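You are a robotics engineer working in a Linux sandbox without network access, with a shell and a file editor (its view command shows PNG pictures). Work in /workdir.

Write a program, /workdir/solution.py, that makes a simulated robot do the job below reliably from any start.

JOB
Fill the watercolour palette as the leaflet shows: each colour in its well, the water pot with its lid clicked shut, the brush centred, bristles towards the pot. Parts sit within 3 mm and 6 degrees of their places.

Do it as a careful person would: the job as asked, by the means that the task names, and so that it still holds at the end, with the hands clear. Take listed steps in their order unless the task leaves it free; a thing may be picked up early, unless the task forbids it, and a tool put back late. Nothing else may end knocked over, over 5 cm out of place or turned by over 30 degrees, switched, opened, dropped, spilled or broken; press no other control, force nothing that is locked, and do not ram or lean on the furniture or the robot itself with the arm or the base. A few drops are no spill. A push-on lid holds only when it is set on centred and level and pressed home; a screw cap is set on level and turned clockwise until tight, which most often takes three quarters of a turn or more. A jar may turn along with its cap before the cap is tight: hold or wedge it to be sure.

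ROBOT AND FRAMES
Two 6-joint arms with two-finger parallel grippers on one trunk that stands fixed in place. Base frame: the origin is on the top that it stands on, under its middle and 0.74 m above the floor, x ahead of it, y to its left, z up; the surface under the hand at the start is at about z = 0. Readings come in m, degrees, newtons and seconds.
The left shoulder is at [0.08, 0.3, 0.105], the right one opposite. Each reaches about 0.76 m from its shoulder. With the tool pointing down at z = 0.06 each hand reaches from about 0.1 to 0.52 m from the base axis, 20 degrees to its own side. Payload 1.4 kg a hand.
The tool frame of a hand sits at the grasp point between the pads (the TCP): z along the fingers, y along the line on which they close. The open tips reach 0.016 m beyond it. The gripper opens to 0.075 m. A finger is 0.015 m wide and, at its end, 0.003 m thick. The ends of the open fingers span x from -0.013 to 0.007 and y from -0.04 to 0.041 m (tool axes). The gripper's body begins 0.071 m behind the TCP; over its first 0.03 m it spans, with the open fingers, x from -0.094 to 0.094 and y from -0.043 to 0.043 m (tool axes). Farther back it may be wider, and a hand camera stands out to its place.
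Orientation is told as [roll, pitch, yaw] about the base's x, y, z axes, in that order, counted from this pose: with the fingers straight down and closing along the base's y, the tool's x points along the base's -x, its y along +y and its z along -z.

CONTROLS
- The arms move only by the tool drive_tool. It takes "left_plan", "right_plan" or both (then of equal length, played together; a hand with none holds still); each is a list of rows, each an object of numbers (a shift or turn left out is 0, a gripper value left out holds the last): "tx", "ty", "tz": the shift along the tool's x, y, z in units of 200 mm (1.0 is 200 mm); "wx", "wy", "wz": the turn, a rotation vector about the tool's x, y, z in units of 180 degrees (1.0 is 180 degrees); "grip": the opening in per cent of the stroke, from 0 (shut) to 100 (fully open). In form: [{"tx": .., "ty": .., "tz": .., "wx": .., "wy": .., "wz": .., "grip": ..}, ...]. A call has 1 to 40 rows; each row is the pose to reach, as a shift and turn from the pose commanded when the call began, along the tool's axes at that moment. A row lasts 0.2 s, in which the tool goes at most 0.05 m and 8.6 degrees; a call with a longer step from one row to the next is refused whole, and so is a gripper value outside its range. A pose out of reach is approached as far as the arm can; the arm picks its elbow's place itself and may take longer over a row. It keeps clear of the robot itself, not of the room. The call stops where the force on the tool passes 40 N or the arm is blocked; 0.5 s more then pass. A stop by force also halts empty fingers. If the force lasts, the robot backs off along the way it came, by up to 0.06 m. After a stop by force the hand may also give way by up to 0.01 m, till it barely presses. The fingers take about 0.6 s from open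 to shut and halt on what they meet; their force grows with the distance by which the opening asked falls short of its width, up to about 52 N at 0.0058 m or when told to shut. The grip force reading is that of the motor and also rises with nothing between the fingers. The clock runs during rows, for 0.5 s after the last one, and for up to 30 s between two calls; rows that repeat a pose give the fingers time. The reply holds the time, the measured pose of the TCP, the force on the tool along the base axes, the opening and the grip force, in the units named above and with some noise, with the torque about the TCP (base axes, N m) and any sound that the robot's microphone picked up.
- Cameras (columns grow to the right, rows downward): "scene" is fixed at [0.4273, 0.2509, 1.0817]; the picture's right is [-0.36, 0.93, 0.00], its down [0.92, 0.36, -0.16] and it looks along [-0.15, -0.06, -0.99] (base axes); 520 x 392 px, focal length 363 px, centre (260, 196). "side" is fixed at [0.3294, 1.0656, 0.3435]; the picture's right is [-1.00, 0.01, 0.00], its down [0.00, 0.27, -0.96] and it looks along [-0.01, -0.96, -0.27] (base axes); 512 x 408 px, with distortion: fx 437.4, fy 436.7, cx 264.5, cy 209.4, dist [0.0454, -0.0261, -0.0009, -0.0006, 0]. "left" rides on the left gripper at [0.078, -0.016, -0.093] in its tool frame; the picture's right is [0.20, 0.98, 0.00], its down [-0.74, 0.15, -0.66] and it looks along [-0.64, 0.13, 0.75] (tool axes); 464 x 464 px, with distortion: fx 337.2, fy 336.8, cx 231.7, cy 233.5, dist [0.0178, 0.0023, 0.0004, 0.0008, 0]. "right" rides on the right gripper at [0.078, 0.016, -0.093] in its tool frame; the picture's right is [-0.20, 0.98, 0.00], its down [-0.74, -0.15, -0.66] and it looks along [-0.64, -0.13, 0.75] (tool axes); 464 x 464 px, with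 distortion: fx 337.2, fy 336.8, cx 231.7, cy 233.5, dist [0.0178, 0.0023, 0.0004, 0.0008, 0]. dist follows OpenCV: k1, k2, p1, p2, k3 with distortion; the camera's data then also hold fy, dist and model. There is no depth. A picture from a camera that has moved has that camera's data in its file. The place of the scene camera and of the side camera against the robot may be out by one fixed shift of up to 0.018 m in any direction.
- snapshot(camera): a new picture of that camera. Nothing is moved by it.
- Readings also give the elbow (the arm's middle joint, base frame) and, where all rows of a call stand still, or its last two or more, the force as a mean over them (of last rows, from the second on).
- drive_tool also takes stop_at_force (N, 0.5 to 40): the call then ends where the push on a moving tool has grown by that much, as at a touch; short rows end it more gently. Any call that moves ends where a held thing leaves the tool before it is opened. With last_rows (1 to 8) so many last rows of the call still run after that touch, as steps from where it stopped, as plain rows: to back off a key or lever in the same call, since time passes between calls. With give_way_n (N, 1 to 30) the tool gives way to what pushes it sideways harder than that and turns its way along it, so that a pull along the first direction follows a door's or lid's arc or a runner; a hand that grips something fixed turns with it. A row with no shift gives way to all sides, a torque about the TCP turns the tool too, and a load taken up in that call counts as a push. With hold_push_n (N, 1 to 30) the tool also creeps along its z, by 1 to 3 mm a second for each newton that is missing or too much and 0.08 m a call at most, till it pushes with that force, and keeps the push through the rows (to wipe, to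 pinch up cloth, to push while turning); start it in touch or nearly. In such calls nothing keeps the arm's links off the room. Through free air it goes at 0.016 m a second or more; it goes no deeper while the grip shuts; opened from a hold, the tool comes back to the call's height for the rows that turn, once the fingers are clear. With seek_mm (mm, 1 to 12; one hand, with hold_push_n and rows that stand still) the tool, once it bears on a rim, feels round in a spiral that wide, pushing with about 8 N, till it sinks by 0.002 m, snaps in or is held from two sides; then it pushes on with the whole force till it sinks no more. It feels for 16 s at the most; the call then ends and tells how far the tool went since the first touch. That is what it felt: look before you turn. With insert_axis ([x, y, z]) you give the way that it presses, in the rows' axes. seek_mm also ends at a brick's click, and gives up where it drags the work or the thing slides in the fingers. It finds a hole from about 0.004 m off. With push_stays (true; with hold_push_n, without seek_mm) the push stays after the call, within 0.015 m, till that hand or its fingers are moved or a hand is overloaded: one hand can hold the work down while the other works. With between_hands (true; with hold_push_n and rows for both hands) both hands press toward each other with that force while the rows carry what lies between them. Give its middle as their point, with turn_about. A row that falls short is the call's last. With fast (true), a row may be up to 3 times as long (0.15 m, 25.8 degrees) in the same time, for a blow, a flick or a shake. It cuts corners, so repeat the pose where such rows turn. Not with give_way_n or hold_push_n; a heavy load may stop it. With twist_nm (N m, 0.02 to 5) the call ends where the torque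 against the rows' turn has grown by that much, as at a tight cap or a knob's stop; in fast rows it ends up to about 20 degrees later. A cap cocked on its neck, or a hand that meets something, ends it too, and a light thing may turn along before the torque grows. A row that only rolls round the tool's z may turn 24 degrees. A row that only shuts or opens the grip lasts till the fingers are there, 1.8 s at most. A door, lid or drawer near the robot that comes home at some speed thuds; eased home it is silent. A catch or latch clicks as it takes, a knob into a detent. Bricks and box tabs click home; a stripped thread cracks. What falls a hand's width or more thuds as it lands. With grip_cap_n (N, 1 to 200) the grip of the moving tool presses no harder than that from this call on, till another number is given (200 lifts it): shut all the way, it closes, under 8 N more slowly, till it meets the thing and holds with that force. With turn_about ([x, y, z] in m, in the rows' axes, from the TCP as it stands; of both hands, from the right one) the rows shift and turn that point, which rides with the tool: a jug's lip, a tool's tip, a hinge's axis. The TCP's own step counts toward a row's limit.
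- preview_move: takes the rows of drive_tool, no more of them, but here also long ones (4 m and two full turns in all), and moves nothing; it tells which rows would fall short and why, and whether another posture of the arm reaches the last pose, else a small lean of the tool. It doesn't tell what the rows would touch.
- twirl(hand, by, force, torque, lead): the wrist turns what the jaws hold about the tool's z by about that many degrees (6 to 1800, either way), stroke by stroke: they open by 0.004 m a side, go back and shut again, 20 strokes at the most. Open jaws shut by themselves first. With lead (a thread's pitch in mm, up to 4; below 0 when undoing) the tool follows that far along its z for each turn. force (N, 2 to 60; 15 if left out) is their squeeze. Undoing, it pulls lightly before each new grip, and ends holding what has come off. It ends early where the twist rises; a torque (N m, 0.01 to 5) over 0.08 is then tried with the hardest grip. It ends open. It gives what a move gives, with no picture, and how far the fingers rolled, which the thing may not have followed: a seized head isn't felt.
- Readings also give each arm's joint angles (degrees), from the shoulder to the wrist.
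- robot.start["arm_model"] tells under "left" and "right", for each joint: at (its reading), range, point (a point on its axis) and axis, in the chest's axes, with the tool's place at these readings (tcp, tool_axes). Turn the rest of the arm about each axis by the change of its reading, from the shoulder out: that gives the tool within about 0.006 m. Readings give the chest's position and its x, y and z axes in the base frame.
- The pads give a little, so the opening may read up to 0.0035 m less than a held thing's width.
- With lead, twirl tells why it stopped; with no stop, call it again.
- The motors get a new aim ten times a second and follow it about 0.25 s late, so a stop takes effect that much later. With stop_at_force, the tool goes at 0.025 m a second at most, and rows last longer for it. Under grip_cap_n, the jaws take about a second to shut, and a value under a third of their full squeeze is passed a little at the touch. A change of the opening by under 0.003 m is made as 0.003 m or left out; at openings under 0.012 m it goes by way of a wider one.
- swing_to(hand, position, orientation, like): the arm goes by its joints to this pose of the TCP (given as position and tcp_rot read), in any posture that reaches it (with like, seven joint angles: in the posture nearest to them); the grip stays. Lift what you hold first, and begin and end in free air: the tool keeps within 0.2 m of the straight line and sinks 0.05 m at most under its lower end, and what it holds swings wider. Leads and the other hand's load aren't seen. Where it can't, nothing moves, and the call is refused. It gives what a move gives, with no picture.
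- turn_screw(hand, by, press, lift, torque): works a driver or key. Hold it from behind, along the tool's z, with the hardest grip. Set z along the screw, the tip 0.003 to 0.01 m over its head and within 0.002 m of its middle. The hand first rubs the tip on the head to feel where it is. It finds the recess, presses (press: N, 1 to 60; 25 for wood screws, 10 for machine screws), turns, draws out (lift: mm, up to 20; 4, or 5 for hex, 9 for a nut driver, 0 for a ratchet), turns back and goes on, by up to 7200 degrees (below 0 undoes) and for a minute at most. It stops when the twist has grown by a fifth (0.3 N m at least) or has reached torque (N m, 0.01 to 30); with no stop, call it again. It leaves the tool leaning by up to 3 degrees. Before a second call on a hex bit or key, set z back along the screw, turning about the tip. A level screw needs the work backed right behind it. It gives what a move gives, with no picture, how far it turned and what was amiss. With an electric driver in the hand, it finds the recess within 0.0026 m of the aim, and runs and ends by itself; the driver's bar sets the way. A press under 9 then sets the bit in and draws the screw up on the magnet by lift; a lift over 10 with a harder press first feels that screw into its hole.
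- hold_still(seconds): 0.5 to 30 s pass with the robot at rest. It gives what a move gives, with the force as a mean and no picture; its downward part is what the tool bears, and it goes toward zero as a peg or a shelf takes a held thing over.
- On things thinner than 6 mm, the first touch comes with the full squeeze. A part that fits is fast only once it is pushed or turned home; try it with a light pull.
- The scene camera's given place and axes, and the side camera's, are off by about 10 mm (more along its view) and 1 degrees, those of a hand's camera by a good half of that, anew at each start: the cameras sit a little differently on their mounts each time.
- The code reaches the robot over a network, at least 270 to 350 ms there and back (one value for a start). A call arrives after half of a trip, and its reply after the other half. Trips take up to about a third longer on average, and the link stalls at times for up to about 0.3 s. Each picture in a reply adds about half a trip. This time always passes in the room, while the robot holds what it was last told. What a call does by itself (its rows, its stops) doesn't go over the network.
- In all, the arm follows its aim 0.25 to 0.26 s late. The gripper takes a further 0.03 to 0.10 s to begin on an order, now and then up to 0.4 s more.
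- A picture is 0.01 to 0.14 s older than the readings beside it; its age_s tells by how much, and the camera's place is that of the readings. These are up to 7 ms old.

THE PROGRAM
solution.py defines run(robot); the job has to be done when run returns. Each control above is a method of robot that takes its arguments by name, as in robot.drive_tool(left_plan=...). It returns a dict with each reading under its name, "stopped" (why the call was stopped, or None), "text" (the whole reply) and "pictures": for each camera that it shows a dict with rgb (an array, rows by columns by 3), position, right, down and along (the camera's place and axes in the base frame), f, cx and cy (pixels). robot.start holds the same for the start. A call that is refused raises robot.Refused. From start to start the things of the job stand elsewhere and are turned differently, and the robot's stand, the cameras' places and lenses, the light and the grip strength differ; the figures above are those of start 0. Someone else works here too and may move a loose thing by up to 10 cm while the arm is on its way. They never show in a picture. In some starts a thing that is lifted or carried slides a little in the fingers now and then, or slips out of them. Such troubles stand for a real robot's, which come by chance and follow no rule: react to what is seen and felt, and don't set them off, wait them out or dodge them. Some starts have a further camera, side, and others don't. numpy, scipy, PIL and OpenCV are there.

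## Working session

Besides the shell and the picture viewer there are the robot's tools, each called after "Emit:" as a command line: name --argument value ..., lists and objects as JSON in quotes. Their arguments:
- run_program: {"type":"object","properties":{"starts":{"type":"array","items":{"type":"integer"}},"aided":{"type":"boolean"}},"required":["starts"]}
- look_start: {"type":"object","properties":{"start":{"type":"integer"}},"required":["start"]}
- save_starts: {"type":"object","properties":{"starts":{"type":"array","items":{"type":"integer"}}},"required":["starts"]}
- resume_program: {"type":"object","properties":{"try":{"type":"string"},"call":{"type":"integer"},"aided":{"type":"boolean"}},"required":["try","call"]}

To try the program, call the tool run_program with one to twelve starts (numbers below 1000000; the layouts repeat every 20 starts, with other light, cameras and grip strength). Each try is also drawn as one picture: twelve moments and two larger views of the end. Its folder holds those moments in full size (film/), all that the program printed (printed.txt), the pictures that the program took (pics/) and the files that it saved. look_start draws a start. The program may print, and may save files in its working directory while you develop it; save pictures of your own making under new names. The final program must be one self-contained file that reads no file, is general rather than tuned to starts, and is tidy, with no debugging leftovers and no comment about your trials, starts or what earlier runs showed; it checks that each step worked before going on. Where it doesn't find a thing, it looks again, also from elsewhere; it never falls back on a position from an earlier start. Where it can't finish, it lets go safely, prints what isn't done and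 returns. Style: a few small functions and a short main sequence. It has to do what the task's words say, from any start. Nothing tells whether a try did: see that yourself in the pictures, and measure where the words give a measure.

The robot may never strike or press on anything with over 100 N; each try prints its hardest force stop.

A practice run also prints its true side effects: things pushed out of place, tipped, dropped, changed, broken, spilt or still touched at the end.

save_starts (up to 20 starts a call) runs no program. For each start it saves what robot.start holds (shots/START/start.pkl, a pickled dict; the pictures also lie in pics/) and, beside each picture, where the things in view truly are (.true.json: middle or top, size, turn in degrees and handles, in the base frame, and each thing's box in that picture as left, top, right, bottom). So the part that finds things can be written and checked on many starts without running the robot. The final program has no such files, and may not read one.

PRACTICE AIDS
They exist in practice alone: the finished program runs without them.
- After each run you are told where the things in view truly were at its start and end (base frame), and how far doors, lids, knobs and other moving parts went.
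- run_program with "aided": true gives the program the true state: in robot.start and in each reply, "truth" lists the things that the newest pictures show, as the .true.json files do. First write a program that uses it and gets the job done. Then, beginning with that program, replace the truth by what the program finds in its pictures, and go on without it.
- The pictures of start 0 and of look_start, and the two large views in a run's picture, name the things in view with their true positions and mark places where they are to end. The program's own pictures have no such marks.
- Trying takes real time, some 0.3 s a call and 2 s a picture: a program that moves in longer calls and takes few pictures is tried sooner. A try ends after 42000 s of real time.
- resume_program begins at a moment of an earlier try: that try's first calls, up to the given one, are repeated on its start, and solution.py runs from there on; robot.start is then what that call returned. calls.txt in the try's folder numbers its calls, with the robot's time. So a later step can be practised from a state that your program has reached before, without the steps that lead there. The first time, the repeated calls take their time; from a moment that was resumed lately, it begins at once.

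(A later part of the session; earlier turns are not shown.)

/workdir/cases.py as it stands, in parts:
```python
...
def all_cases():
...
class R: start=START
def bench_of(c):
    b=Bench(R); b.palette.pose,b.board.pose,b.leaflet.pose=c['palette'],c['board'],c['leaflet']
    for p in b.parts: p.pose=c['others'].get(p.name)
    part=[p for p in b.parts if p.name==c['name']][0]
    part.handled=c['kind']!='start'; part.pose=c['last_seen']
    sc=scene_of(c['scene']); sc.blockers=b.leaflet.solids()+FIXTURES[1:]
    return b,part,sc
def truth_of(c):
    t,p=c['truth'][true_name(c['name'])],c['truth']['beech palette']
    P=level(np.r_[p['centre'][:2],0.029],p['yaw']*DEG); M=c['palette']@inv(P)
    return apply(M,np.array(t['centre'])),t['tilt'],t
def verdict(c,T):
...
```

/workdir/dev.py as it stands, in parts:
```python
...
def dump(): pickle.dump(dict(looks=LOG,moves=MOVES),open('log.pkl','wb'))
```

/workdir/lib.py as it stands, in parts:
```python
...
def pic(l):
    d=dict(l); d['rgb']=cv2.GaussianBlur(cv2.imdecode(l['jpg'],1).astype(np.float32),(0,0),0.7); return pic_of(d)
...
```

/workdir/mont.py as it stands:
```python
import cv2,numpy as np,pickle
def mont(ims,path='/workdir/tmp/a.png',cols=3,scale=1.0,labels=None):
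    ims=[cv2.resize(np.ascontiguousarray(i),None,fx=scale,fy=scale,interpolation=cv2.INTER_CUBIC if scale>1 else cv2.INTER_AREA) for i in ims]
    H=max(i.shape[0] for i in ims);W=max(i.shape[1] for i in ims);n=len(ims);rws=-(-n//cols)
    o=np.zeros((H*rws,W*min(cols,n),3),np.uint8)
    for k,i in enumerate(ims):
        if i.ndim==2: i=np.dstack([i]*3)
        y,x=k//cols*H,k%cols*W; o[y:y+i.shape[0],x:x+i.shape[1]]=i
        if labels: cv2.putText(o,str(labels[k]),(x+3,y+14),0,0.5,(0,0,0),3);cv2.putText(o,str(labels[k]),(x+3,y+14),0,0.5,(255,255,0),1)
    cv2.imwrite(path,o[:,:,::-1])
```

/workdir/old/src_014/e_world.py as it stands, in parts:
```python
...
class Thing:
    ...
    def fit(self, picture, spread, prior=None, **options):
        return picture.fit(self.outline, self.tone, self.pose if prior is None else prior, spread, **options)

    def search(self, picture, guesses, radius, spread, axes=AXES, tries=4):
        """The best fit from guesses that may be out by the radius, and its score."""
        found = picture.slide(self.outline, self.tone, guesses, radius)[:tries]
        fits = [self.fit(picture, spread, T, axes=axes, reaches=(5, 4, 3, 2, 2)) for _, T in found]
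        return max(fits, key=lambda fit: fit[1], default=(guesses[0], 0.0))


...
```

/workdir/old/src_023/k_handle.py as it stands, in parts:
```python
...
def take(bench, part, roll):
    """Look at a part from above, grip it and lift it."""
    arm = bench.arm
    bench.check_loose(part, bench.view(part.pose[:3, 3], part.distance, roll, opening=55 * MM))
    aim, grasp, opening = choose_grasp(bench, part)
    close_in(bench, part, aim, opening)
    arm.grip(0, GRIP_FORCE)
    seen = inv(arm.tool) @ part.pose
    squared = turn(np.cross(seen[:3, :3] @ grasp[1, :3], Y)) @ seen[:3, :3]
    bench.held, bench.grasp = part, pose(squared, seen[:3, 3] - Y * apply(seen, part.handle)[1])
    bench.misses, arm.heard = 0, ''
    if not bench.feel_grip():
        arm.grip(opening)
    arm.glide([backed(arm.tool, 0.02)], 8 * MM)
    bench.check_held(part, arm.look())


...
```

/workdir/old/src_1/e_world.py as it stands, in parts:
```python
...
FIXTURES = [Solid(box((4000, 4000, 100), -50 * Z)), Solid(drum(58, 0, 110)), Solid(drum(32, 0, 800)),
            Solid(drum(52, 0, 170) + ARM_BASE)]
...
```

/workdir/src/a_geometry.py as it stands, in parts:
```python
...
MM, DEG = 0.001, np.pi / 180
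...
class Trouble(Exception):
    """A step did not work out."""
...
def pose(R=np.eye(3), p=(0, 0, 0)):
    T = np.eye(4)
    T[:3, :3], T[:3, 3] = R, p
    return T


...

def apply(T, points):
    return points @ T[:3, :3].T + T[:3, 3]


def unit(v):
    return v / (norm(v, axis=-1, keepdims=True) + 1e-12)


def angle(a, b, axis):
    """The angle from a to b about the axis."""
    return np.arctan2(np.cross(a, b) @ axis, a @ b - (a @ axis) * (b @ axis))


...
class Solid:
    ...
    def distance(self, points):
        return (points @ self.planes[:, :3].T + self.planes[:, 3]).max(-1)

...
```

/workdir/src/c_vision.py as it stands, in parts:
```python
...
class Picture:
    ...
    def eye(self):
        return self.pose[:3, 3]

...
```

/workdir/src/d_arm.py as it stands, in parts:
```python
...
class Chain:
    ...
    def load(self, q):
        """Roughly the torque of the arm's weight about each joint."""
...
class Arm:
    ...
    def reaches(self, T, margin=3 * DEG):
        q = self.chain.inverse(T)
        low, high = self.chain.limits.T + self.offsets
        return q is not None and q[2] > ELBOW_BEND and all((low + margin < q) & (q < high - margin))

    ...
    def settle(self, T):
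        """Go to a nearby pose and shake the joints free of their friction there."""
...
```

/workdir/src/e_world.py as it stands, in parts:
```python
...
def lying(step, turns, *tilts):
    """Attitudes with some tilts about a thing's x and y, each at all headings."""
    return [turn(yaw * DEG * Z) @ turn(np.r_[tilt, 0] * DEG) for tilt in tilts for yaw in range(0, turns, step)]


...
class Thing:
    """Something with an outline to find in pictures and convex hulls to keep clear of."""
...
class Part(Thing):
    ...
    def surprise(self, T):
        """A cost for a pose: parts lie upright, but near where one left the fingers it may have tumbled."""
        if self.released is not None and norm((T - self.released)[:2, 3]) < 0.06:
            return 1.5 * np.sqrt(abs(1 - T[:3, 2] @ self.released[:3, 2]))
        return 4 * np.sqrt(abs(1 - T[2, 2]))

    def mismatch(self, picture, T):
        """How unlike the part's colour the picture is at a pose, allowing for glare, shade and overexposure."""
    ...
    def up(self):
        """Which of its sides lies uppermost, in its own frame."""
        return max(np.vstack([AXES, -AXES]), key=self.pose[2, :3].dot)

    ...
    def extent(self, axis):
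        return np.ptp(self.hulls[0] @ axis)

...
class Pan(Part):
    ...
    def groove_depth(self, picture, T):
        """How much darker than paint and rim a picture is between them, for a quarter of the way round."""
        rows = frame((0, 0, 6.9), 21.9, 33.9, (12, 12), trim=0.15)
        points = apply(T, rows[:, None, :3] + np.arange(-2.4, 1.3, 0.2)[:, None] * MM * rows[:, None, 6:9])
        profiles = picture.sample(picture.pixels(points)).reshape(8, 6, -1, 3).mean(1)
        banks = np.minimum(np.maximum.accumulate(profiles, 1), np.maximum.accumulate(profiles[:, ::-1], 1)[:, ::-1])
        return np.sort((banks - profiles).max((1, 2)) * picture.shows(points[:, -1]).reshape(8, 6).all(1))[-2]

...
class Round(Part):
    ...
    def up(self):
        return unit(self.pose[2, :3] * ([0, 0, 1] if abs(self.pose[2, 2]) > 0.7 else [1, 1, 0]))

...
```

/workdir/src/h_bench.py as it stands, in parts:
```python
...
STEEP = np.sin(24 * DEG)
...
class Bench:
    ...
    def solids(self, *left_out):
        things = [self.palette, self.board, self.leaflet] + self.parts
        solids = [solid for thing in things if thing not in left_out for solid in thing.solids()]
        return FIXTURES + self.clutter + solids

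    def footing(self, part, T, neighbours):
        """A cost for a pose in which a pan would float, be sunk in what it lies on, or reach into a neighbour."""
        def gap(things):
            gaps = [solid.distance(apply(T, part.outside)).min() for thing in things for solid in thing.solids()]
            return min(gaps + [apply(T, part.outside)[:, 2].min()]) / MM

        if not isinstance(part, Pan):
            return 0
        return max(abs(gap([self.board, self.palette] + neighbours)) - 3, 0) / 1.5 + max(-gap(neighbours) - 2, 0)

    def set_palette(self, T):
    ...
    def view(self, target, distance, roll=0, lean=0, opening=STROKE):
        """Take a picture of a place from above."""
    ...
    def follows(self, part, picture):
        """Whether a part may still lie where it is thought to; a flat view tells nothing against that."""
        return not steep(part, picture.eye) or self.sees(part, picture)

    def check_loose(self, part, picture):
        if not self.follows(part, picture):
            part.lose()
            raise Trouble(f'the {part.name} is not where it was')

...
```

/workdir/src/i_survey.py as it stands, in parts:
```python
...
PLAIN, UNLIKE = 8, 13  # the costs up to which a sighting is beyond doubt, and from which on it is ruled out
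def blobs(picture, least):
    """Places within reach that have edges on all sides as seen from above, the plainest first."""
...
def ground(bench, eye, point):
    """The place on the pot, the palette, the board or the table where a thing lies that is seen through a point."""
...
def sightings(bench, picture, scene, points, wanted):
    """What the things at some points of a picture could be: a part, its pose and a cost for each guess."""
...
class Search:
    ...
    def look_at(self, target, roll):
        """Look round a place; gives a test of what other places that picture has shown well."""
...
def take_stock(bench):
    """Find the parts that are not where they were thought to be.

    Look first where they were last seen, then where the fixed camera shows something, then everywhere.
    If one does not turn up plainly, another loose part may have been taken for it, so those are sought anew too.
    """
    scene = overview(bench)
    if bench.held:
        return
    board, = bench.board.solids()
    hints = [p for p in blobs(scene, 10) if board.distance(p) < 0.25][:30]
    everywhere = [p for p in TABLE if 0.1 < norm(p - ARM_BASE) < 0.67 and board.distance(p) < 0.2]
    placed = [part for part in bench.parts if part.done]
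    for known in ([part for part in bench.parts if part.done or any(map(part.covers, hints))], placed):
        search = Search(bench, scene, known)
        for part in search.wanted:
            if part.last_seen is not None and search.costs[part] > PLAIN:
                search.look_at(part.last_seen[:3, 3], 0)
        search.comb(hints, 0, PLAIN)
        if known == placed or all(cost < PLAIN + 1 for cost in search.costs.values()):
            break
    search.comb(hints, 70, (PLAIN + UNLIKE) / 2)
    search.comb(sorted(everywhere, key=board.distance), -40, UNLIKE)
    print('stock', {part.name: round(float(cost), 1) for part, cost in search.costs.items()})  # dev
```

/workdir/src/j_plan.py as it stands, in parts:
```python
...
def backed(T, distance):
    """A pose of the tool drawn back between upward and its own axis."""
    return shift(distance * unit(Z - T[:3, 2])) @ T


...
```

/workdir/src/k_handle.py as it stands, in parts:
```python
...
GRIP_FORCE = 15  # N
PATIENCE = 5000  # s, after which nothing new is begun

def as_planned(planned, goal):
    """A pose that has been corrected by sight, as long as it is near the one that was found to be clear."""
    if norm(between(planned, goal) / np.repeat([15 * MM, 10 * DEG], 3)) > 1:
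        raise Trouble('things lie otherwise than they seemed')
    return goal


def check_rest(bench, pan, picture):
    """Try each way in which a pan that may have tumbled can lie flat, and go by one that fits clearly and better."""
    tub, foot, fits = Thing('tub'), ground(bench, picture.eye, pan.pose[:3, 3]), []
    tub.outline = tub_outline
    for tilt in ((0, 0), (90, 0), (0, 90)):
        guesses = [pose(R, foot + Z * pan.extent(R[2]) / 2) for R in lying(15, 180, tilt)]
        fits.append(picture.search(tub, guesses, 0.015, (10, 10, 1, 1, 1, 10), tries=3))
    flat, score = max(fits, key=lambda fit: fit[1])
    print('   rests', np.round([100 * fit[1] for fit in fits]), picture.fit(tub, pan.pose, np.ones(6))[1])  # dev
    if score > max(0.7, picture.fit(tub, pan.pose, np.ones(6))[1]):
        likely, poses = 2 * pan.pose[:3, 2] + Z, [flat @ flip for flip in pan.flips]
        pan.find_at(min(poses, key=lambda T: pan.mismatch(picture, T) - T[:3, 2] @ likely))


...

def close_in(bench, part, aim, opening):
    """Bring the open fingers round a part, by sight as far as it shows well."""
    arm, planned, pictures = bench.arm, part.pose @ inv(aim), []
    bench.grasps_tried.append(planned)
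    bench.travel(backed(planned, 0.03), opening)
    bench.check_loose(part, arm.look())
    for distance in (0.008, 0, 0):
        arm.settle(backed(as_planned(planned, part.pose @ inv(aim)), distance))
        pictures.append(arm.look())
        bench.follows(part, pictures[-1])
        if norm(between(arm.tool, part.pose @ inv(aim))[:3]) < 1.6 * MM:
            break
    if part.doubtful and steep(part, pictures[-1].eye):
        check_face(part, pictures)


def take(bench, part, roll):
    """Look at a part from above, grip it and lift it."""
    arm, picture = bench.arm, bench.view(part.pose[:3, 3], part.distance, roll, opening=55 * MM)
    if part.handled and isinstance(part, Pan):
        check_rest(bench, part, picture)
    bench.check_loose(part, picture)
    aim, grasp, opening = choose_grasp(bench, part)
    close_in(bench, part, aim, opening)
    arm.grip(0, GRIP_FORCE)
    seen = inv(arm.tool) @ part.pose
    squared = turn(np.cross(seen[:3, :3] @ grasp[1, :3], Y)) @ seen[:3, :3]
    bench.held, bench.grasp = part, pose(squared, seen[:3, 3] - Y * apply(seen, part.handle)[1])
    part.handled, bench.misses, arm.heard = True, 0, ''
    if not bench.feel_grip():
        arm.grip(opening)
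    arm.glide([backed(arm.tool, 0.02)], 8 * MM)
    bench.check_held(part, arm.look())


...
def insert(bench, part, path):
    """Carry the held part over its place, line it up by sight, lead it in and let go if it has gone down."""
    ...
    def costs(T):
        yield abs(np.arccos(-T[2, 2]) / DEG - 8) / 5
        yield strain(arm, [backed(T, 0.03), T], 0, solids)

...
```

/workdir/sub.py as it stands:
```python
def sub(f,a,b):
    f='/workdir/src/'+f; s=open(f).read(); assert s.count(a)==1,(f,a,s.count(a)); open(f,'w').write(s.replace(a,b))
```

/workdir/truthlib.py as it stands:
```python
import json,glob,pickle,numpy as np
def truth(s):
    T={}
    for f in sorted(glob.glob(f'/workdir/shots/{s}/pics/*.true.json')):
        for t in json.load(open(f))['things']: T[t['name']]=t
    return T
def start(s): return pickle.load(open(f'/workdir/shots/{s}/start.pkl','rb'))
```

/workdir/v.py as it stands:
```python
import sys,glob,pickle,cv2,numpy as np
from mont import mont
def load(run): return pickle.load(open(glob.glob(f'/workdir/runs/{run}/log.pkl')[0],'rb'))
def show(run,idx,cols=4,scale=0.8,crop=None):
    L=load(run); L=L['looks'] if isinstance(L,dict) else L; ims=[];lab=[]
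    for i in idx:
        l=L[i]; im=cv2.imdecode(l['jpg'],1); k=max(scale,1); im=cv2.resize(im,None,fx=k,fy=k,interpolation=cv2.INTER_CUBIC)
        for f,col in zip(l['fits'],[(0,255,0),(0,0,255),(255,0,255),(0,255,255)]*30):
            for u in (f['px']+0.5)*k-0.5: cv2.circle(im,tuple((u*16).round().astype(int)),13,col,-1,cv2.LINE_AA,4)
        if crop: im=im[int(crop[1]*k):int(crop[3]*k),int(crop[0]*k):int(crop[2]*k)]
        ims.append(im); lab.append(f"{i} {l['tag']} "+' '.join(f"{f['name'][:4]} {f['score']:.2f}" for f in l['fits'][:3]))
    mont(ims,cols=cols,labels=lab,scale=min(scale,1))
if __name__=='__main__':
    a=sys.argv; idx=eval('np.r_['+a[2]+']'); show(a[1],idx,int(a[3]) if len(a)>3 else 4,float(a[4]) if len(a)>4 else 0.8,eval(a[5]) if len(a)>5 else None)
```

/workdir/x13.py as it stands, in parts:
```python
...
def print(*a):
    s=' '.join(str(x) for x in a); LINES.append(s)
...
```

```bash
cd /workdir; cat cases.py; echo ------; cat off.py; echo ------; cat t80.py; echo ------; cat t81.py; echo -----; cat dev.py; cat x8.py; cat sub.py; nproc
```

```text
from lib import *
import os
def scene_of(d):
    p=Picture.__new__(Picture); p.rgb=cv2.GaussianBlur(cv2.imdecode(d['jpg'],1).astype(np.float32),(0,0),0.7); p.focal=d['focal']; p.centre=d['centre']; p.distortion=np.array(d['distortion']); p.pose=d['pose']; p.hand=[]; p.blockers=[]; return p
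def true_name(n): return n.replace(' pan',' watercolour pan')
def all_cases():
    if os.path.exists('tmp/cases.pkl'): return pickle.load(open('tmp/cases.pkl','rb'))
    out=[]
    for d in sorted(glob.glob('runs/031_start*')):
        L=pickle.load(open(d+'/log.pkl','rb'))['looks']
        for c in pickle.load(open(d+'/cases.pkl','rb')):
            c['start']=int(d.split('start')[1]); c['pics']=[{k:v for k,v in L[i].items() if k not in('fits','truth')} for i in c['views']]
            c['close']=[]
            for l in L[c['views'][-1]+1:]:
                if l['tag']=='take' or l['tag']=='close_in' or (l['tag']=='view' and not c['close']): c['close'].append({k:v for k,v in l.items() if k!='truth'})
                if l['tag']=='take' or (l['tag']=='view' and len(c['close'])>1): break
            out.append(c)
    pickle.dump(out,open('tmp/cases.pkl','wb')); return out
START=pickle.load(open('shots/110/start.pkl','rb'))
class R: start=START
def bench_of(c):
    b=Bench(R); b.palette.pose,b.board.pose,b.leaflet.pose=c['palette'],c['board'],c['leaflet']
    for p in b.parts: p.pose=c['others'].get(p.name)
    part=[p for p in b.parts if p.name==c['name']][0]
    part.handled=c['kind']!='start'; part.pose=c['last_seen']
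    sc=scene_of(c['scene']); sc.blockers=b.leaflet.solids()+FIXTURES[1:]
    return b,part,sc
def truth_of(c):
    t,p=c['truth'][true_name(c['name'])],c['truth']['beech palette']
    P=level(np.r_[p['centre'][:2],0.029],p['yaw']*DEG); M=c['palette']@inv(P)
    return apply(M,np.array(t['centre'])),t['tilt'],t
def verdict(c,T):
    if T is None: return 'none'
    p,tilt,t=truth_of(c); mine=np.degrees(np.arccos(T[2,2]))
    if norm((T[:3,3]-p)[:2])>0.014: return 'place'
    if abs(mine-tilt)>20: return 'flip' if abs(180-mine-tilt)<20 else 'rest'
    if 50<tilt<130:
        if (abs(T[2,0])>0.7)!=(p[2]<0.0245): return 'rest'
        if T[:3,2]@c['last_seen'][:3,2]<0: return 'flip'
    return 'ok'
------
"""offline replay of a non-dev run's pictures"""
from lib import *
import json
from tl import timeline
import builtins
QUIET=[True]
def print(*a,**k):
    if not QUIET[0]: builtins.print(*a,**k)
say=builtins.print
class Replay:
    def __init__(s,d):
        s.d=d; s.T={n:(cam,c,t,f) for n,cam,c,t,f in timeline(d)}; s.order=sorted(s.T)
        s.start=pickle.load(open(f'/workdir/shots/{d.split("start")[1]}/start.pkl','rb')); s.n=None
        s.bench=b=Bench(s); arm=b.arm; arm.reply=dict(arm.reply)
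        s.n=s.order[0]; arm.mount=find_mount(arm)
        scenes=[n for n in s.order if s.T[n][0]=='scene']
        s.overview(scenes[0]); seen=b.palette.pose
        it=iter([n for n in s.order if n>scenes[0]])
        b.view=lambda *a,**k: s.look(next(it))
        calibrate(b); b.correction=b.palette.pose@inv(seen); del b.view
    def data(s,n):
        f=s.T[n][3]; d=json.load(open(f)); d['rgb']=cv2.imread(f[:-4]+'png')[...,::-1].copy(); return d
    def snapshot(s,camera): return dict(pictures={camera:s.data(s.n)})
    def look(s,n,opening=0.075):
        s.n=n; s.bench.arm.reply['left_opening']=opening; return s.bench.arm.look()
    def overview(s,n):
        s.n=n; s.bench.travel=lambda *a,**k: None
        return overview(s.bench)
    def lefts(s,a,b): return [n for n in s.order if a<=n<=b and s.T[n][0]=='left']
------
from cases import *
import collections
C=all_cases(); tub=Thing('tub'); tub.outline=tub_outline; out=[]
k0=int(sys.argv[1])
for i,c in list(enumerate(C))[k0::2]:
    b,part,sc=bench_of(c); pics=[pic(l) for l in c['pics']]; S=[]; q=c['last_seen'][:3,3]
    part.released=c['last_seen'] if c['kind']!='start' else None
    for p in pics:
        p.blockers=sc.blockers
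        near=[x for x in [q]+blobs(p,14) if norm(x-q)<0.1]
        S.append([(T,cost-part.surprise(T)) for _,T,cost in sightings(b,p,sc,near,[part])])
    best=min((s for s in S[0]+S[1]+S[2]),key=lambda s:s[1]+3*(norm(s[0][:3,3]-truth_of(c)[0])>0.02)*9,default=(c['last_seen'],))[0]
    first=min(S[0],key=lambda s:s[1]+part.surprise(s[0])+b.footing(part,s[0],[o for o in b.parts if o is not part]),default=(best,))[0]
    cands=[(-1,first)]
    for p in pics: p.blockers=[s for o in b.parts+[b.palette,b.leaflet] if o is not part for s in o.solids()]
    for k,p in enumerate(pics):
        foot=ground(b,p.eye,first[:3,3])
        for tilt in ((0,0),(90,0),(0,90)):
            cands.append((k,p.search(tub,[pose(R,foot+Z*part.extent(R[2])/2) for R in lying(15,180,tilt)],0.015,(10,10,1,1,1,10),tries=3)[0]))
    rows=[]
    for k,T in cands:
        for flip in part.flips:
            fits=[p.fit(tub,T@flip,(2,2,1,1,1,2)) for p in pics]; own=[p.fit(part,T@flip,(2,2,1,1,1,2))[1] for p in pics]
            rows.append(dict(k=k,T=T@flip,score=[s for _,s in fits],own=own,mm=[part.mismatch(p,F) for p,(F,_) in zip(pics,fits)],Fs=[F for F,_ in fits],v=verdict(c,T@flip),foot=b.footing(part,T@flip,[o for o in b.parts if o is not part])))
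    out.append(dict(i=i,S=[[(T,cost,b.footing(part,T,[o for o in b.parts if o is not part]),verdict(c,T)) for T,cost in s] for s in S],rows=rows,told=c['last_seen'],kind=c['kind'],name=c['name'],start=c['start'],tilt=truth_of(c)[1]))
pickle.dump(out,open(f'tmp/cand{k0}.pkl','wb'))
------
import pickle,numpy as np,collections,itertools
from numpy.linalg import norm
D=sorted(pickle.load(open('tmp/cand0.pkl','rb'))+pickle.load(open('tmp/cand1.pkl','rb')),key=lambda d:d['i'])
def prior(T,told,w): return w*np.sqrt(abs(1-T[:3,2]@told[:3,2]))
def slip(told): T=np.eye(4); T[:3,3]=told[:3,3]; return T
print('footing of right sightings at start',np.round(sorted([min([s for s in S if s[3]=='ok'],key=lambda s:s[1])[2] for d in D if d['kind']=='start' for S in d['S'] if any(s[3]=='ok' for s in S)])[-12:],1))
for mode in ('start','told','slip'):
    for n in (1,2,3):
        cnt=collections.Counter(); plain=0; costs=[]
        for d in D:
            if (d['kind']=='start')!=(mode=='start'): continue
            told=d['told'] if mode=='told' else slip(d['told'])
            f=[(c+ft+(prior(T,told,1.5) if mode!='start' and norm((T-told)[:2,3])<0.06 else 4*np.sqrt(abs(1-T[2,2]))),v) for S in d['S'][:n] for T,c,ft,v in S]
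            c,v=min(f,default=(13,'none')); cnt[v if c<13 else 'none']+=1; plain+=c<8; costs.append(c)
        print('search',mode,n,dict(cnt),'plain',plain,np.round(sorted(costs)[-5:],1))
def run(views,w,wf,wm,mode,key='score',show=False):
    cnt=collections.Counter()
    for d in D:
        if d['kind']=='start' and mode=='told': continue
        told=d['told'] if mode=='told' else slip(d['told'])
        for vs in views:
            vs=[v for v in vs if v<len(d['S'])]
            rows=[r for r in d['rows'] if r['k'] in vs or r['k']==-1]
            r=min(rows,key=lambda r:prior(r['T'],told,w)+wf*r['foot']+np.mean([-15*r[key][v]+wm*r['mm'][v] for v in vs]))
            cnt[r['v']]+=1
            if show and r['v']!='ok': print('  ',d['i'],d['start'],d['name'],round(d['tilt']),vs,r['v'],np.round([r['score'][v] for v in vs],2),np.round([r['mm'][v] for v in vs],1),round(r['foot'],1),'| best ok',[(np.round([o['score'][v] for v in vs],2),np.round([o['mm'][v] for v in vs],1),round(o['foot'],1)) for o in sorted([o for o in rows if o['v']=='ok'],key=lambda o:-sum(o['score'][v] for v in vs))[:1]])
    return dict(cnt)
one,two,three=[(0,),(1,),(2,)],[(0,1),(1,2),(0,2)],[(0,1,2)]*3
if __name__=='__main__':
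  for views,name in ((one,1),(two,2),(three,3)):
    for w,wf,wm in ((1.5,1,1),(1.5,0,1),(1.5,.5,.5),(1,.5,.5),(.7,.5,.35),(2.5,1,1)):
        print(name,(w,wf,wm),run(views,w,wf,wm,'told'),run(views,w,wf,wm,'slip'))
-----


# ================= development only
import pickle, time
LOG=[]; TRUTH={}
def mmdeg(v): return (v*np.repeat([1000,57.296],3)).round(1)
np.set_printoptions(precision=1,suppress=True,linewidth=170)
_look=Arm.look
def look(arm):
    p=_look(arm)
    p.entry=dict(tag=sys._getframe(1).f_code.co_name,q=arm.angles,jpg=cv2.imencode('.png',p.raw)[1],pose=p.pose,focal=p.focal,centre=p.centre,distortion=p.distortion,opening=arm.opening,tool=arm.tool,fits=[],t=arm.reply['t'],truth=dict(TRUTH))
    LOG.append(p.entry); return p
Arm.look=look
import sys
_init=Picture.__init__
def init(self,data): _init(self,data); self.raw=data['rgb']
Picture.__init__=init
_spot=Bench.spot
def spot(bench,thing,picture,*a,**k):
    before=thing.pose; T,sc=_spot(bench,thing,picture,*a,**k)
    if hasattr(picture,'entry'):
        rows,at,n=picture.trace(thing.outline,T); picture.entry['fits'].append(dict(name=thing.name,T=T,score=sc,px=at[picture.shows(apply(T,rows[:,:3]))],before=before))
    if VERBOSE: print(f'   #{len(LOG)-1} {sys._getframe(1).f_code.co_name} {thing.name} {sc:.2f}',mmdeg(between(before,T)) if before is not None else '', 'in palette' if hasattr(thing,"place") and norm(between(bench.palette.pose@thing.place,T)[:3])<0.03 else '',(between(bench.palette.pose@thing.place,T)[:3]*1000) if hasattr(thing,"place") and norm(between(bench.palette.pose@thing.place,T)[:3])<0.03 else '')
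    return T,sc
Bench.spot=spot
VERBOSE=True
class Spy:
    def __init__(s,robot): s._r=robot; s.start=robot.start; s.Refused=robot.Refused; s.note(robot.start)
    def note(s,r):
        for t in r.get('truth') or []: TRUTH[t['name']]=t
    def __getattr__(s,name):
        f=getattr(s._r,name)
        def g(**k):
            r=f(**k); s.note(r)
            if r.get('stopped'): print('   STOPPED',name,r['stopped'])
            if r.get('heard'): print('   SOUND',r['heard'],r['t'])
            if 'out of reach' in r['text']: print('   SHORT',[l for l in r['text'].split('\n') if 'out of reach' in l][0][:200])
            return r
        return g
def true_name(n): return {'water pot':'steel water pot','lid':'teal pot lid','brush':'wash brush'}.get(n,n.replace(' pan',' watercolour pan'))
def true_error(part):
    p,t=TRUTH['beech palette'],TRUTH[true_name(part.name)]
    P=level(np.r_[p['centre'][:2],0.029],p['yaw']*DEG)@part.place
    return (apply(inv(P),np.array(t['centre']))*1000).round(1),t['tilt'],(t['yaw']-p['yaw']+90)%180-90
MOVES=[]
_play=Arm.play
def play(arm,postures,*a,**k):
    q0=arm.angles; a0=arm.chain.inverse(arm.aim); tag=sys._getframe(1).f_code.co_name
    try: return _play(arm,postures,*a,**k)
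    finally: MOVES.append(dict(tag=tag,q0=q0,a0=a0,postures=np.array(postures),q1=arm.angles,f=arm.reply['left_ft_force'],look=len(LOG),t=arm.reply['t'],opening=arm.opening))
Arm.play=play
def dump(): pickle.dump(dict(looks=LOG,moves=MOVES),open('log.pkl','wb'))
import builtins, traceback
LINES=[]
def print(*a):
    s=' '.join(str(x) for x in a); LINES.append(s)
_run,_fit_in=run,fit_in
BENCH=[]
def fit_in(bench, part):
    BENCH[:]=[bench]
    _fit_in(bench, part)
    try: e=true_error(part)
    except KeyError: e=''
    print('==', part.name, part.done, 't', bench.arm.reply['t'], 'cpu', round(time.process_time()), e)
def run(robot):
    try: _run(Spy(robot))
    except Exception: print(traceback.format_exc())
    finally:
        dump(); open('log.txt','w').write('\n'.join(LINES)+'\n')
        builtins.print('\n'.join([l for l in LINES if not l.startswith(('   ','==','take','way in','home?','press','calib','palette','board','leaflet','offsets','stock','colours'))][-6:])[:700])
def sub(f,a,b):
    f='/workdir/src/'+f; s=open(f).read(); assert s.count(a)==1,(f,a,s.count(a)); open(f,'w').write(s.replace(a,b))
2
```

```bash
cd /workdir; ls runs | tail -40; cat x12.py; echo ----; cat x13.py; cat lib.py | head -80
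```

```text
023_start95
023_start96
023_start98
024_start92
025_start103
025_start61
025_start68
025_start86
026_start103
026_start61
026_start68
026_start69
026_start86
026_start97
027_start75
027_start83
027_start92
028_start69
028_start75
028_start92
029_start101
029_start102
029_start104
029_start106
029_start107
029_start109
029_start110
029_start111
029_start112
029_start113
029_start114
029_start119
031_start106
031_start110
031_start28
031_start5
031_start61
031_start62
031_start89
031_start97
# practice only: turn a pale pan over on purpose, then let the program right it and put it in
import builtins, traceback
LINES=[]; SAB=[True]
def print(*a):
    s=' '.join(str(x) for x in a); LINES.append(s)
_check_face=check_face
def check_face(pan,pictures):
    if not SAB[0]:
        print('face check: up',pan.pose[2,:3].round(1),'true tilt',TRUTH.get(true_name(pan.name),{}).get('tilt'),'look',len(LOG)-1)
        _check_face(pan,pictures)
def run(robot):
    try:
        bench=Bench(Spy(robot)); raise_arms(bench); get_ready(bench); take_stock(bench)
        seed=int(robot.start['left_position'][1]*1e4); part=bench.parts[WHICH]; half=seed%3==0
        if not works(bench.check_loose,part, bench.view(part.pose[:3, 3], part.distance, 0, opening=55 * MM)): take_stock(bench)
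        F=part.flips[1]; part.pose=part.pose@F; m=part.mismatch
        part.outline=tub_outline; part.mismatch=lambda picture,T: min(m(picture,T),m(picture,T@F))
        for k in range(6):
            works(take,bench,part,0); works(empty_hand,bench)
            if part.pose is None: take_stock(bench)
            print('tipped',part.name,part.pose[2,:3].round(2))
            if part.pose[2,2]>0.8 or (half and abs(part.pose[2,2])<0.4): break
        del part.outline, part.mismatch
        part.lose(); bench.unsure=True; SAB[0]=False; print('--- sabotage over', bench.arm.reply['t'])
        fit_in(bench,part); print('== done',part.done,bench.arm.reply['t'])
        bench.view(apply(bench.palette.pose,part.place[:3,3]),0.15); print('true tilt',TRUTH.get(true_name(part.name),{}).get('tilt'))
    except Exception: print(traceback.format_exc())
    finally:
        dump(); open('log.txt','w').write('\n'.join(LINES)+'\n')
        builtins.print('\n'.join([l for l in LINES if l.startswith(('face','tipped','---','==','true','attempt','take:','set_down','Trace','  File'))])[:900])
WHICH=1
----
# practice only: tip pans over on purpose and photograph them with true labels
import builtins, traceback
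LINES=[]; CASES=[]
def print(*a):
    s=' '.join(str(x) for x in a); LINES.append(s)
def check_face(pan,pictures): pass
def record(bench,part,expected,kind):
    scene=overview(bench)
    case=dict(name=part.name,kind=kind,last_seen=expected,views=[],palette=bench.palette.pose,board=bench.board.pose,leaflet=bench.leaflet.pose,
              scene=dict(jpg=cv2.imencode('.png',scene.raw)[1],pose=scene.pose,focal=scene.focal,centre=scene.centre,distortion=scene.distortion),
              others={p.name:p.pose for p in bench.parts if p is not part})
    pictures=[]
    for roll in (0,70,-70):
        try: pictures.append(bench.view(expected[:3,3],0.17,roll)); case['views'].append(len(LOG)-1)
        except Trouble: pass
    case['truth']=dict(TRUTH); CASES.append(case)
    return pictures
def from_truth(bench,part,pictures):
    t,p=TRUTH[true_name(part.name)],TRUTH['beech palette']
    off=bench.palette.pose[:3,3]-np.array(p['centre']); off[2]=0
    c=np.array(t['centre'])+off; tub=Thing('tub'); tub.outline=tub_outline
    tilt=(0,0) if not 50<t['tilt']<130 else (0,90) if c[2]<0.0245 else (90,0)
    fits=[q.search(tub,[pose(R,c) for R in lying(10,180,tilt)],0.008,(5,5,1,1,1,10),tries=4) for q in pictures]
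    return max(fits,key=lambda f:sum(q.fit(tub,f[0],(3,3,1,1,1,2))[1] for q in pictures))[0]
def run(robot):
    try:
        bench=Bench(Spy(robot)); raise_arms(bench); get_ready(bench); take_stock(bench)
        seed=int(robot.start['left_position'][1]*1e5); rng=np.random.default_rng(seed)
        for index in [4,2]+list(rng.choice([0,1,3,5,6,7,8,9],2,replace=False)):
            part=bench.parts[index]
            if part.pose is None: continue
            bench.grasps_tried=[]; bench.places_tried=list(free_places(bench)[rng.random(5)<0.5])*3
            record(bench,part,part.pose,'start')
            F=part.flips[1]; part.pose=part.pose@F; m=part.mismatch
            part.outline=tub_outline; part.mismatch=lambda picture,T,m=m: min(m(picture,T),m(picture,T@F))
            for k in range(4):
                if not works(take,bench,part,(0,70,-70,0)[k]):
                    if part.pose is not None: continue
                works(empty_hand,bench); told=part.last_seen
                pictures=record(bench,part,told@F,'set down')
                T=from_truth(bench,part,pictures); tilt=TRUTH[true_name(part.name)]['tilt']
                part.pose=max((T,T@F),key=lambda T:T[:3,2]@told[:3,2] if 50<tilt<130 else T[2,2]*(tilt-90)); part.doubtful=False
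                print('tipped',part.name,tilt,bench.arm.reply['t'])
                if tilt>130: break
            del part.outline, part.mismatch
            part.pose=part.pose@F
    except Exception: print(traceback.format_exc())
    finally:
        dump(); pickle.dump(CASES,open('cases.pkl','wb')); open('log.txt','w').write('\n'.join(LINES)+'\n')
        builtins.print('\n'.join([l for l in LINES if l.startswith(('Trace','  File'))])[:600], len(CASES))
import glob,pickle,sys,time
from truthlib import *
from mont import mont
for f in sorted(glob.glob("/workdir/src/[a-y]_*.py")): exec(compile("".join(l if not l.rstrip().endswith("# dev") else l[:len(l)-len(l.lstrip())]+"pass\n" for l in open(f)),f,"exec"))
np.set_printoptions(precision=2,suppress=True,linewidth=170)
class FakeRobot:
    def __init__(s,n): s.start=start(n)
def overlay(pic,items,crop=None,scale=2):
    im=cv2.resize(np.clip(pic.rgb,0,255).astype(np.uint8),None,fx=scale,fy=scale,interpolation=cv2.INTER_CUBIC)
    for outline,T,col in items:
        rows,at,n=pic.trace(outline,T); seen=pic.shows(apply(T,rows[:,:3]))
        for u in (at[seen]+0.5)*scale-0.5: cv2.circle(im,tuple((u*16).round().astype(int)),14,col,-1,cv2.LINE_AA,4)
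    if crop is not None:
        c,h=crop; c=(np.clip(pic.pixels(c),h,np.array(pic.rgb.shape[1::-1])-h)*scale).astype(int); h=int(h*scale); im=im[c[1]-h:c[1]+h,c[0]-h:c[0]+h]
    return im
def pic_of(l):
    p=Picture.__new__(Picture); p.rgb=l['rgb'].astype(np.float32); p.focal=l['focal']; p.centre=l['centre']; p.distortion=np.array(l['distortion']); p.pose=l['pose']
    p.blockers=[]; p.hand=[Solid(apply(l['tool'],h)) for h in hand_hulls(l['opening'])]; return p
def mmdeg(v): return v*np.repeat([1000,57.296],3)
from v import load
def pic(l):
    d=dict(l); d['rgb']=cv2.GaussianBlur(cv2.imdecode(l['jpg'],1).astype(np.float32),(0,0),0.7); return pic_of(d)
PARTS={p.name:p for p in all_parts()}
```

```bash
cd /workdir; cat runs/029_start110/printed.txt | head -60; for d in runs/029_start*; do echo "== $d"; cat $d/printed.txt | cut -c1-150 | head -12; done; python3 t81.py 2>&1 | head -14
```

```text
attempt: the white pan did not go in
attempt: a pose is out of reach
attempt: the yellow pan is not where it was
attempt: a pose is out of reach
attempt: a pose is out of reach
attempt: the yellow pan is not where it was
attempt: a pose is out of reach
attempt: the yellow pan did not go in
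attempt: the yellow pan did not go in
attempt: the orange pan is not where it was
attempt: stopped in row 16 (left hand): the held thing left the tool; the commanded pose is now the measured one
attempt: the pink pan is not where it was
attempt: things lie otherwise than they seemed
attempt: things lie otherwise than they seemed
attempt: the pink pan is not where it was
attempt: things lie otherwise than they seemed
attempt: the pink pan is not where it was
attempt: the pink pan is not where it was
attempt: the pink pan is not where it was
attempt: things lie otherwise than they seemed
attempt: things lie otherwise than they seemed
attempt: the pink pan is not where it was
attempt: the black pan is not between the fingers
attempt: the pink pan is not between the fingers
attempt: the pink pan is not between the fingers
attempt: the pink pan is not between the fingers
attempt: the pink pan is not where it was
attempt: the pink pan is not where it was
Not done: pink pan, water pot, lid, brush
== runs/029_start101
The palette is filled.
== runs/029_start102
attempt: the lid did not go in
The palette is filled.
== runs/029_start104
attempt: the orange pan did not go in
attempt: the orange pan did not go in
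The palette is filled.
== runs/029_start106
attempt: the lid is not where it was
The palette is filled.
== runs/029_start107
attempt: the orange pan did not go in
attempt: the orange pan did not go in
attempt: the brown pan is not where it was
attempt: things lie otherwise than they seemed
attempt: things lie otherwise than they seemed
attempt: the brown pan did not go in
The palette is filled.
== runs/029_start109
attempt: the blue pan is not where it was
The palette is filled.
== runs/029_start110
attempt: the white pan did not go in
attempt: a pose is out of reach
attempt: the yellow pan is not where it was
attempt: a pose is out of reach
attempt: a pose is out of reach
attempt: the yellow pan is not where it was
attempt: a pose is out of reach
attempt: the yellow pan did not go in
attempt: the yellow pan did not go in
attempt: the orange pan is not where it was
attempt: stopped in row 16 (left hand): the held thing left the tool; the commanded pose is now the measured one
attempt: the pink pan is not where it was
== runs/029_start111
attempt: the white pan did not go in
attempt: the white pan did not go in
The palette is filled.
== runs/029_start112
attempt: the white pan is not between the fingers
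attempt: the white pan is not where it was
attempt: stopped in row 4 (left hand): the held thing left the tool; the commanded pose is now the measured one
attempt: the white pan did not go in
The palette is filled.
== runs/029_start113
attempt: the white pan is not where it was
attempt: things lie otherwise than they seemed
attempt: the water pot does not sit in its place
The palette is filled.
== runs/029_start114
attempt: the green pan did not go in
The palette is filled.
== runs/029_start119
attempt: the lid is not where it was
The palette is filled.
footing of right sightings at start [0.8 1.1 1.3 1.4 1.4 1.5 1.6 1.7 1.7 2.2 2.4 3.4]
search start 1 {'ok': 32} plain 31 [6.5 6.8 7.3 7.9 8.6]
search start 2 {'ok': 31, 'rest': 1} plain 32 [6.  6.  7.1 7.3 7.8]
search start 3 {'ok': 31, 'rest': 1} plain 32 [5.9 6.  6.  6.1 7.3]
search told 1 {'ok': 72, 'rest': 5, 'flip': 1, 'none': 2} plain 68 [ 9.1  9.4  9.5 13.2 15.4]
search told 2 {'ok': 73, 'rest': 6, 'flip': 1} plain 72 [8.5 9.1 9.2 9.5 9.8]
search told 3 {'ok': 80} plain 75 [8.1 8.4 8.5 8.7 8.8]
search slip 1 {'ok': 65, 'flip': 7, 'rest': 6, 'none': 2} plain 65 [ 9.4  9.5 10.6 14.4 15.4]
search slip 2 {'ok': 63, 'flip': 8, 'rest': 9} plain 71 [ 8.9  9.4  9.5 10.6 11. ]
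search slip 3 {'ok': 69, 'flip': 5, 'rest': 6} plain 75 [ 8.1  8.3  8.3  8.4 10.3]
1 (1.5, 1, 1) {'ok': 227, 'rest': 8, 'place': 3, 'flip': 2} {'ok': 288, 'rest': 13, 'flip': 32, 'place': 3}
1 (1.5, 0, 1) {'ok': 226, 'rest': 9, 'place': 3, 'flip': 2} {'ok': 286, 'rest': 14, 'flip': 33, 'place': 3}
1 (1.5, 0.5, 0.5) {'ok': 226, 'rest': 9, 'place': 3, 'flip': 2} {'ok': 261, 'rest': 12, 'flip': 60, 'place': 3}
1 (1, 0.5, 0.5) {'ok': 225, 'rest': 10, 'place': 3, 'flip': 2} {'ok': 282, 'rest': 13, 'flip': 38, 'place': 3}
```

```bash
cd /workdir; cat > tmp/ed1.py <<'EOF'
import sys; sys.path.insert(0,'/workdir')
from sub import sub
s=open('/workdir/src/k_handle.py').read()
a=s.index('def check_rest'); b=s.index('def close_in')
new='''def check_rest(bench, pan, pictures):
    """Of the ways in which a pan that may have tumbled can lie, go by the one that suits the pictures best."""
    tub, poses = Thing('tub'), [pan.pose]
    tub.outline = tub_outline
    for picture, tilt in itertools.product(pictures, ((0, 0), (90, 0), (0, 90))):
        picture.blockers = bench.solids(pan, bench.board)[len(FIXTURES):]
        foot = ground(bench, picture.eye, pan.pose[:3, 3])
        guesses = [pose(R, foot + Z * pan.extent(R[2]) / 2) for R in lying(15, 180, tilt)]
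        poses.append(picture.search(tub, guesses, 0.015, (10, 10, 1, 1, 1, 10), tries=3)[0])

    def cost(T):
        fits = [(picture, *picture.fit(tub, T, (2, 2, 1, 1, 1, 2))) for picture in pictures]
        looks = np.mean([pan.mismatch(picture, fitted) - 15 * score for picture, fitted, score in fits])
        return looks + overturn(T, pan.released) + bench.footing(pan, T, [p for p in bench.parts if p is not pan])

    pan.pose = min((T @ flip for T in poses for flip in pan.flips), key=cost)


def check_face(pan, pictures):
    """Tell by groove and colour whether close pictures show a pan's paint or its underside, if they show it well."""
    facing, signs = unit(apply(inv(pan.pose), pictures[-1].eye))[2], []
    for picture in pictures:
        T, score = picture.fit(pan, pan.pose @ pan.flips[int(facing < 0)], (2, 2, 2, 3, 3, 3))
        coloured = pan.mismatch(picture, T @ pan.flips[1]) - pan.mismatch(picture, T)
        signs += [max(pan.groove_depth(picture, T), coloured)] * int(score > 0.43)
    print('groove', round(facing, 2), np.round(signs, 1))  # dev
    painted, resting = max(signs, default=0) > 3, pan.pose[2, :3] @ pan.up() > np.cos(10 * DEG)
    if signs and abs(facing) > STEEP and (painted or resting):
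        pan.doubtful = not painted
        if painted != (facing > 0):
            pan.released = pan.pose = pan.pose @ pan.flips[1]
            raise Trouble(f'the {pan.name} lies the other way round')


'''
open('/workdir/src/k_handle.py','w').write(s[:a]+new+s[b:])
sub('k_handle.py','''        arm.settle(backed(as_planned(planned, part.pose @ inv(aim)), distance))
''','''        goal = as_planned(planned, part.pose @ inv(aim))
        arm.settle(backed(goal if arm.reaches(goal, 0) else pose(planned[:3, :3], goal[:3, 3]), distance))
''')
sub('k_handle.py','''    arm, picture = bench.arm, bench.view(part.pose[:3, 3], part.distance, roll, opening=55 * MM)
    if part.handled and isinstance(part, Pan):
        check_rest(bench, part, picture)
    bench.check_loose(part, picture)
''','''    arm, tumbled = bench.arm, isinstance(part, Pan) and part.released is not None
    rolls = [0 if roll else 70] * tumbled + [roll]
    pictures = [bench.view(part.pose[:3, 3], part.distance, each, opening=55 * MM) for each in rolls]
    if tumbled:
        check_rest(bench, part, pictures)
    bench.check_loose(part, pictures[-1])
''')
sub('k_handle.py',"    part.handled, bench.misses, arm.heard = True, 0, ''\n","    bench.misses, arm.heard = 0, ''\n")
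sub('k_handle.py','PATIENCE = 5000','PATIENCE = 12000')
sub('a_geometry.py','''def apply(T, points):''','''def overturn(A, B):
    """0 where two poses have the same side up, and 1 where one has tipped over by a right angle."""
    return np.sqrt(abs(1 - A[:3, 2] @ B[:3, 2]))


def apply(T, points):''')
sub('e_world.py','''        if self.released is not None and norm((T - self.released)[:2, 3]) < 0.06:
            return 1.5 * np.sqrt(abs(1 - T[:3, 2] @ self.released[:3, 2]))
        return 4 * np.sqrt(abs(1 - T[2, 2]))
''','''        near = self.released is not None and norm((T - self.released)[:2, 3]) < 0.06
        return 1.5 * overturn(T, self.released) if near else 4 * overturn(T, np.eye(4))
''')
sub('h_bench.py','''        return max(abs(gap([self.board, self.palette] + neighbours)) - 3, 0) / 1.5 + max(-gap(neighbours) - 2, 0)
''','''        off_ground = max(gap([self.board, self.palette] + neighbours), -gap([self.board]))
        return max(off_ground - 3, 0) / 1.5 + max(-gap(neighbours) - 2, 0)
''')
sub('i_survey.py','''        for part in search.wanted:
            if part.last_seen is not None and search.costs[part] > PLAIN:
                search.look_at(part.last_seen[:3, 3], 0)
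''','''        for roll, part in itertools.product((0, 70, -70), search.wanted):
            if part.last_seen is not None and search.costs[part] > PLAIN:
                search.look_at(part.last_seen[:3, 3], roll)
''')
sub('i_survey.py','''    hints = [p for p in blobs(scene, 10) if board.distance(p) < 0.25][:30]
''','''    hints = [p for p in blobs(scene, 10) if board.distance(p) < 0.25]
    hints = [p for p in hints if all(heap.distance(p) > 0 for heap in bench.clutter)][:30]
''')
EOF
python3 tmp/ed1.py; ./build.sh && echo built
cat > t82.py <<'EOF'
from cases import *
import collections
C=all_cases(); k0=int(sys.argv[1]); out=[]
def slip(told): T=np.eye(4); T[:3,3]=told[:3,3]; return T
for i,c in list(enumerate(C))[k0::2]:
    b,part,sc=bench_of(c); pics=[pic(l) for l in c['pics']]; q=c['last_seen'][:3,3]
    others=[o for o in b.parts if o is not part and o.pose is not None]
    S=[]
    for p in pics:
        p.blockers=sc.blockers
        near=[x for x in [q]+blobs(p,14) if norm(x-q)<0.1]
        part.released=None
        S.append([(T,cost-part.surprise(T)+b.footing(part,T,others)) for _,T,cost in sightings(b,p,sc,near,[part]) if all(norm(T[:3,3]-o.pose[:3,3])>0.011 for o in others)])
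    for mode in ('told','slip'):
        if mode=='told' and c['kind']=='start': continue
        part.released=c['last_seen'] if mode=='told' else slip(c['last_seen'])
        found=[]
        for s in S:
            found+=[(cost+part.surprise(T),T) for T,cost in s]
            if min([f[0] for f in found]+[99])<PLAIN: break
        cost,T=min(found,key=lambda f:f[0],default=(99,None))
        if cost>=UNLIKE: out.append((i,mode,'none','none',False)); continue
        for vs in ((1,0),(0,1),(0,2)):
            if max(vs)>=len(pics): continue
            part.pose=T; check_rest(b,part,[pics[v] for v in vs]); v1=verdict(c,part.pose)
            ok=b.follows(part,pics[vs[-1]]); v2=verdict(c,part.pose)
            out.append((i,mode,verdict(c,T),v2,ok))
            if v2!='ok' or not ok: print(i,c['start'],c['name'],round(truth_of(c)[1]),mode,vs,verdict(c,T),v1,v2,ok,flush=True)
pickle.dump(out,open(f'tmp/r82_{k0}.pkl','wb'))
EOF
(timeout 570 python3 t82.py 0 > tmp/o0.txt 2>&1 &  timeout 570 python3 t82.py 1 > tmp/o1.txt 2>&1; wait); sort -n tmp/o0.txt tmp/o1.txt; python3 -c "
import pickle,collections
o=pickle.load(open('tmp/r82_0.pkl','rb'))+pickle.load(open('tmp/r82_1.pkl','rb'))
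print(collections.Counter((m,b,k) for i,m,a,b,k in o))"
```

```text
built
26 110 black pan 90 slip (0, 2) flip flip flip True
48 5 red pan 90 slip (0, 2) ok flip flip True
51 5 yellow pan 90 slip (0, 1) ok flip flip True
51 5 yellow pan 90 slip (1, 0) ok flip flip True
58 61 orange pan 90 slip (0, 1) rest flip flip False
58 61 orange pan 90 slip (1, 0) rest flip flip True
58 61 orange pan 90 told (0, 1) rest ok ok False
65 61 green pan 180 slip (0, 1) ok ok ok False
65 61 green pan 180 told (0, 1) ok ok ok False
92 89 white pan 90 slip (0, 2) ok flip flip True
93 89 white pan 180 slip (0, 1) flip flip flip True
93 89 white pan 180 slip (0, 2) flip flip flip True
93 89 white pan 180 slip (1, 0) flip flip flip True
Counter({('slip', 'ok', True): 325, ('told', 'ok', True): 238, ('slip', 'flip', True): 9, ('told', 'ok', False): 2, ('slip', 'flip', False): 1, ('slip', 'ok', False): 1})
```

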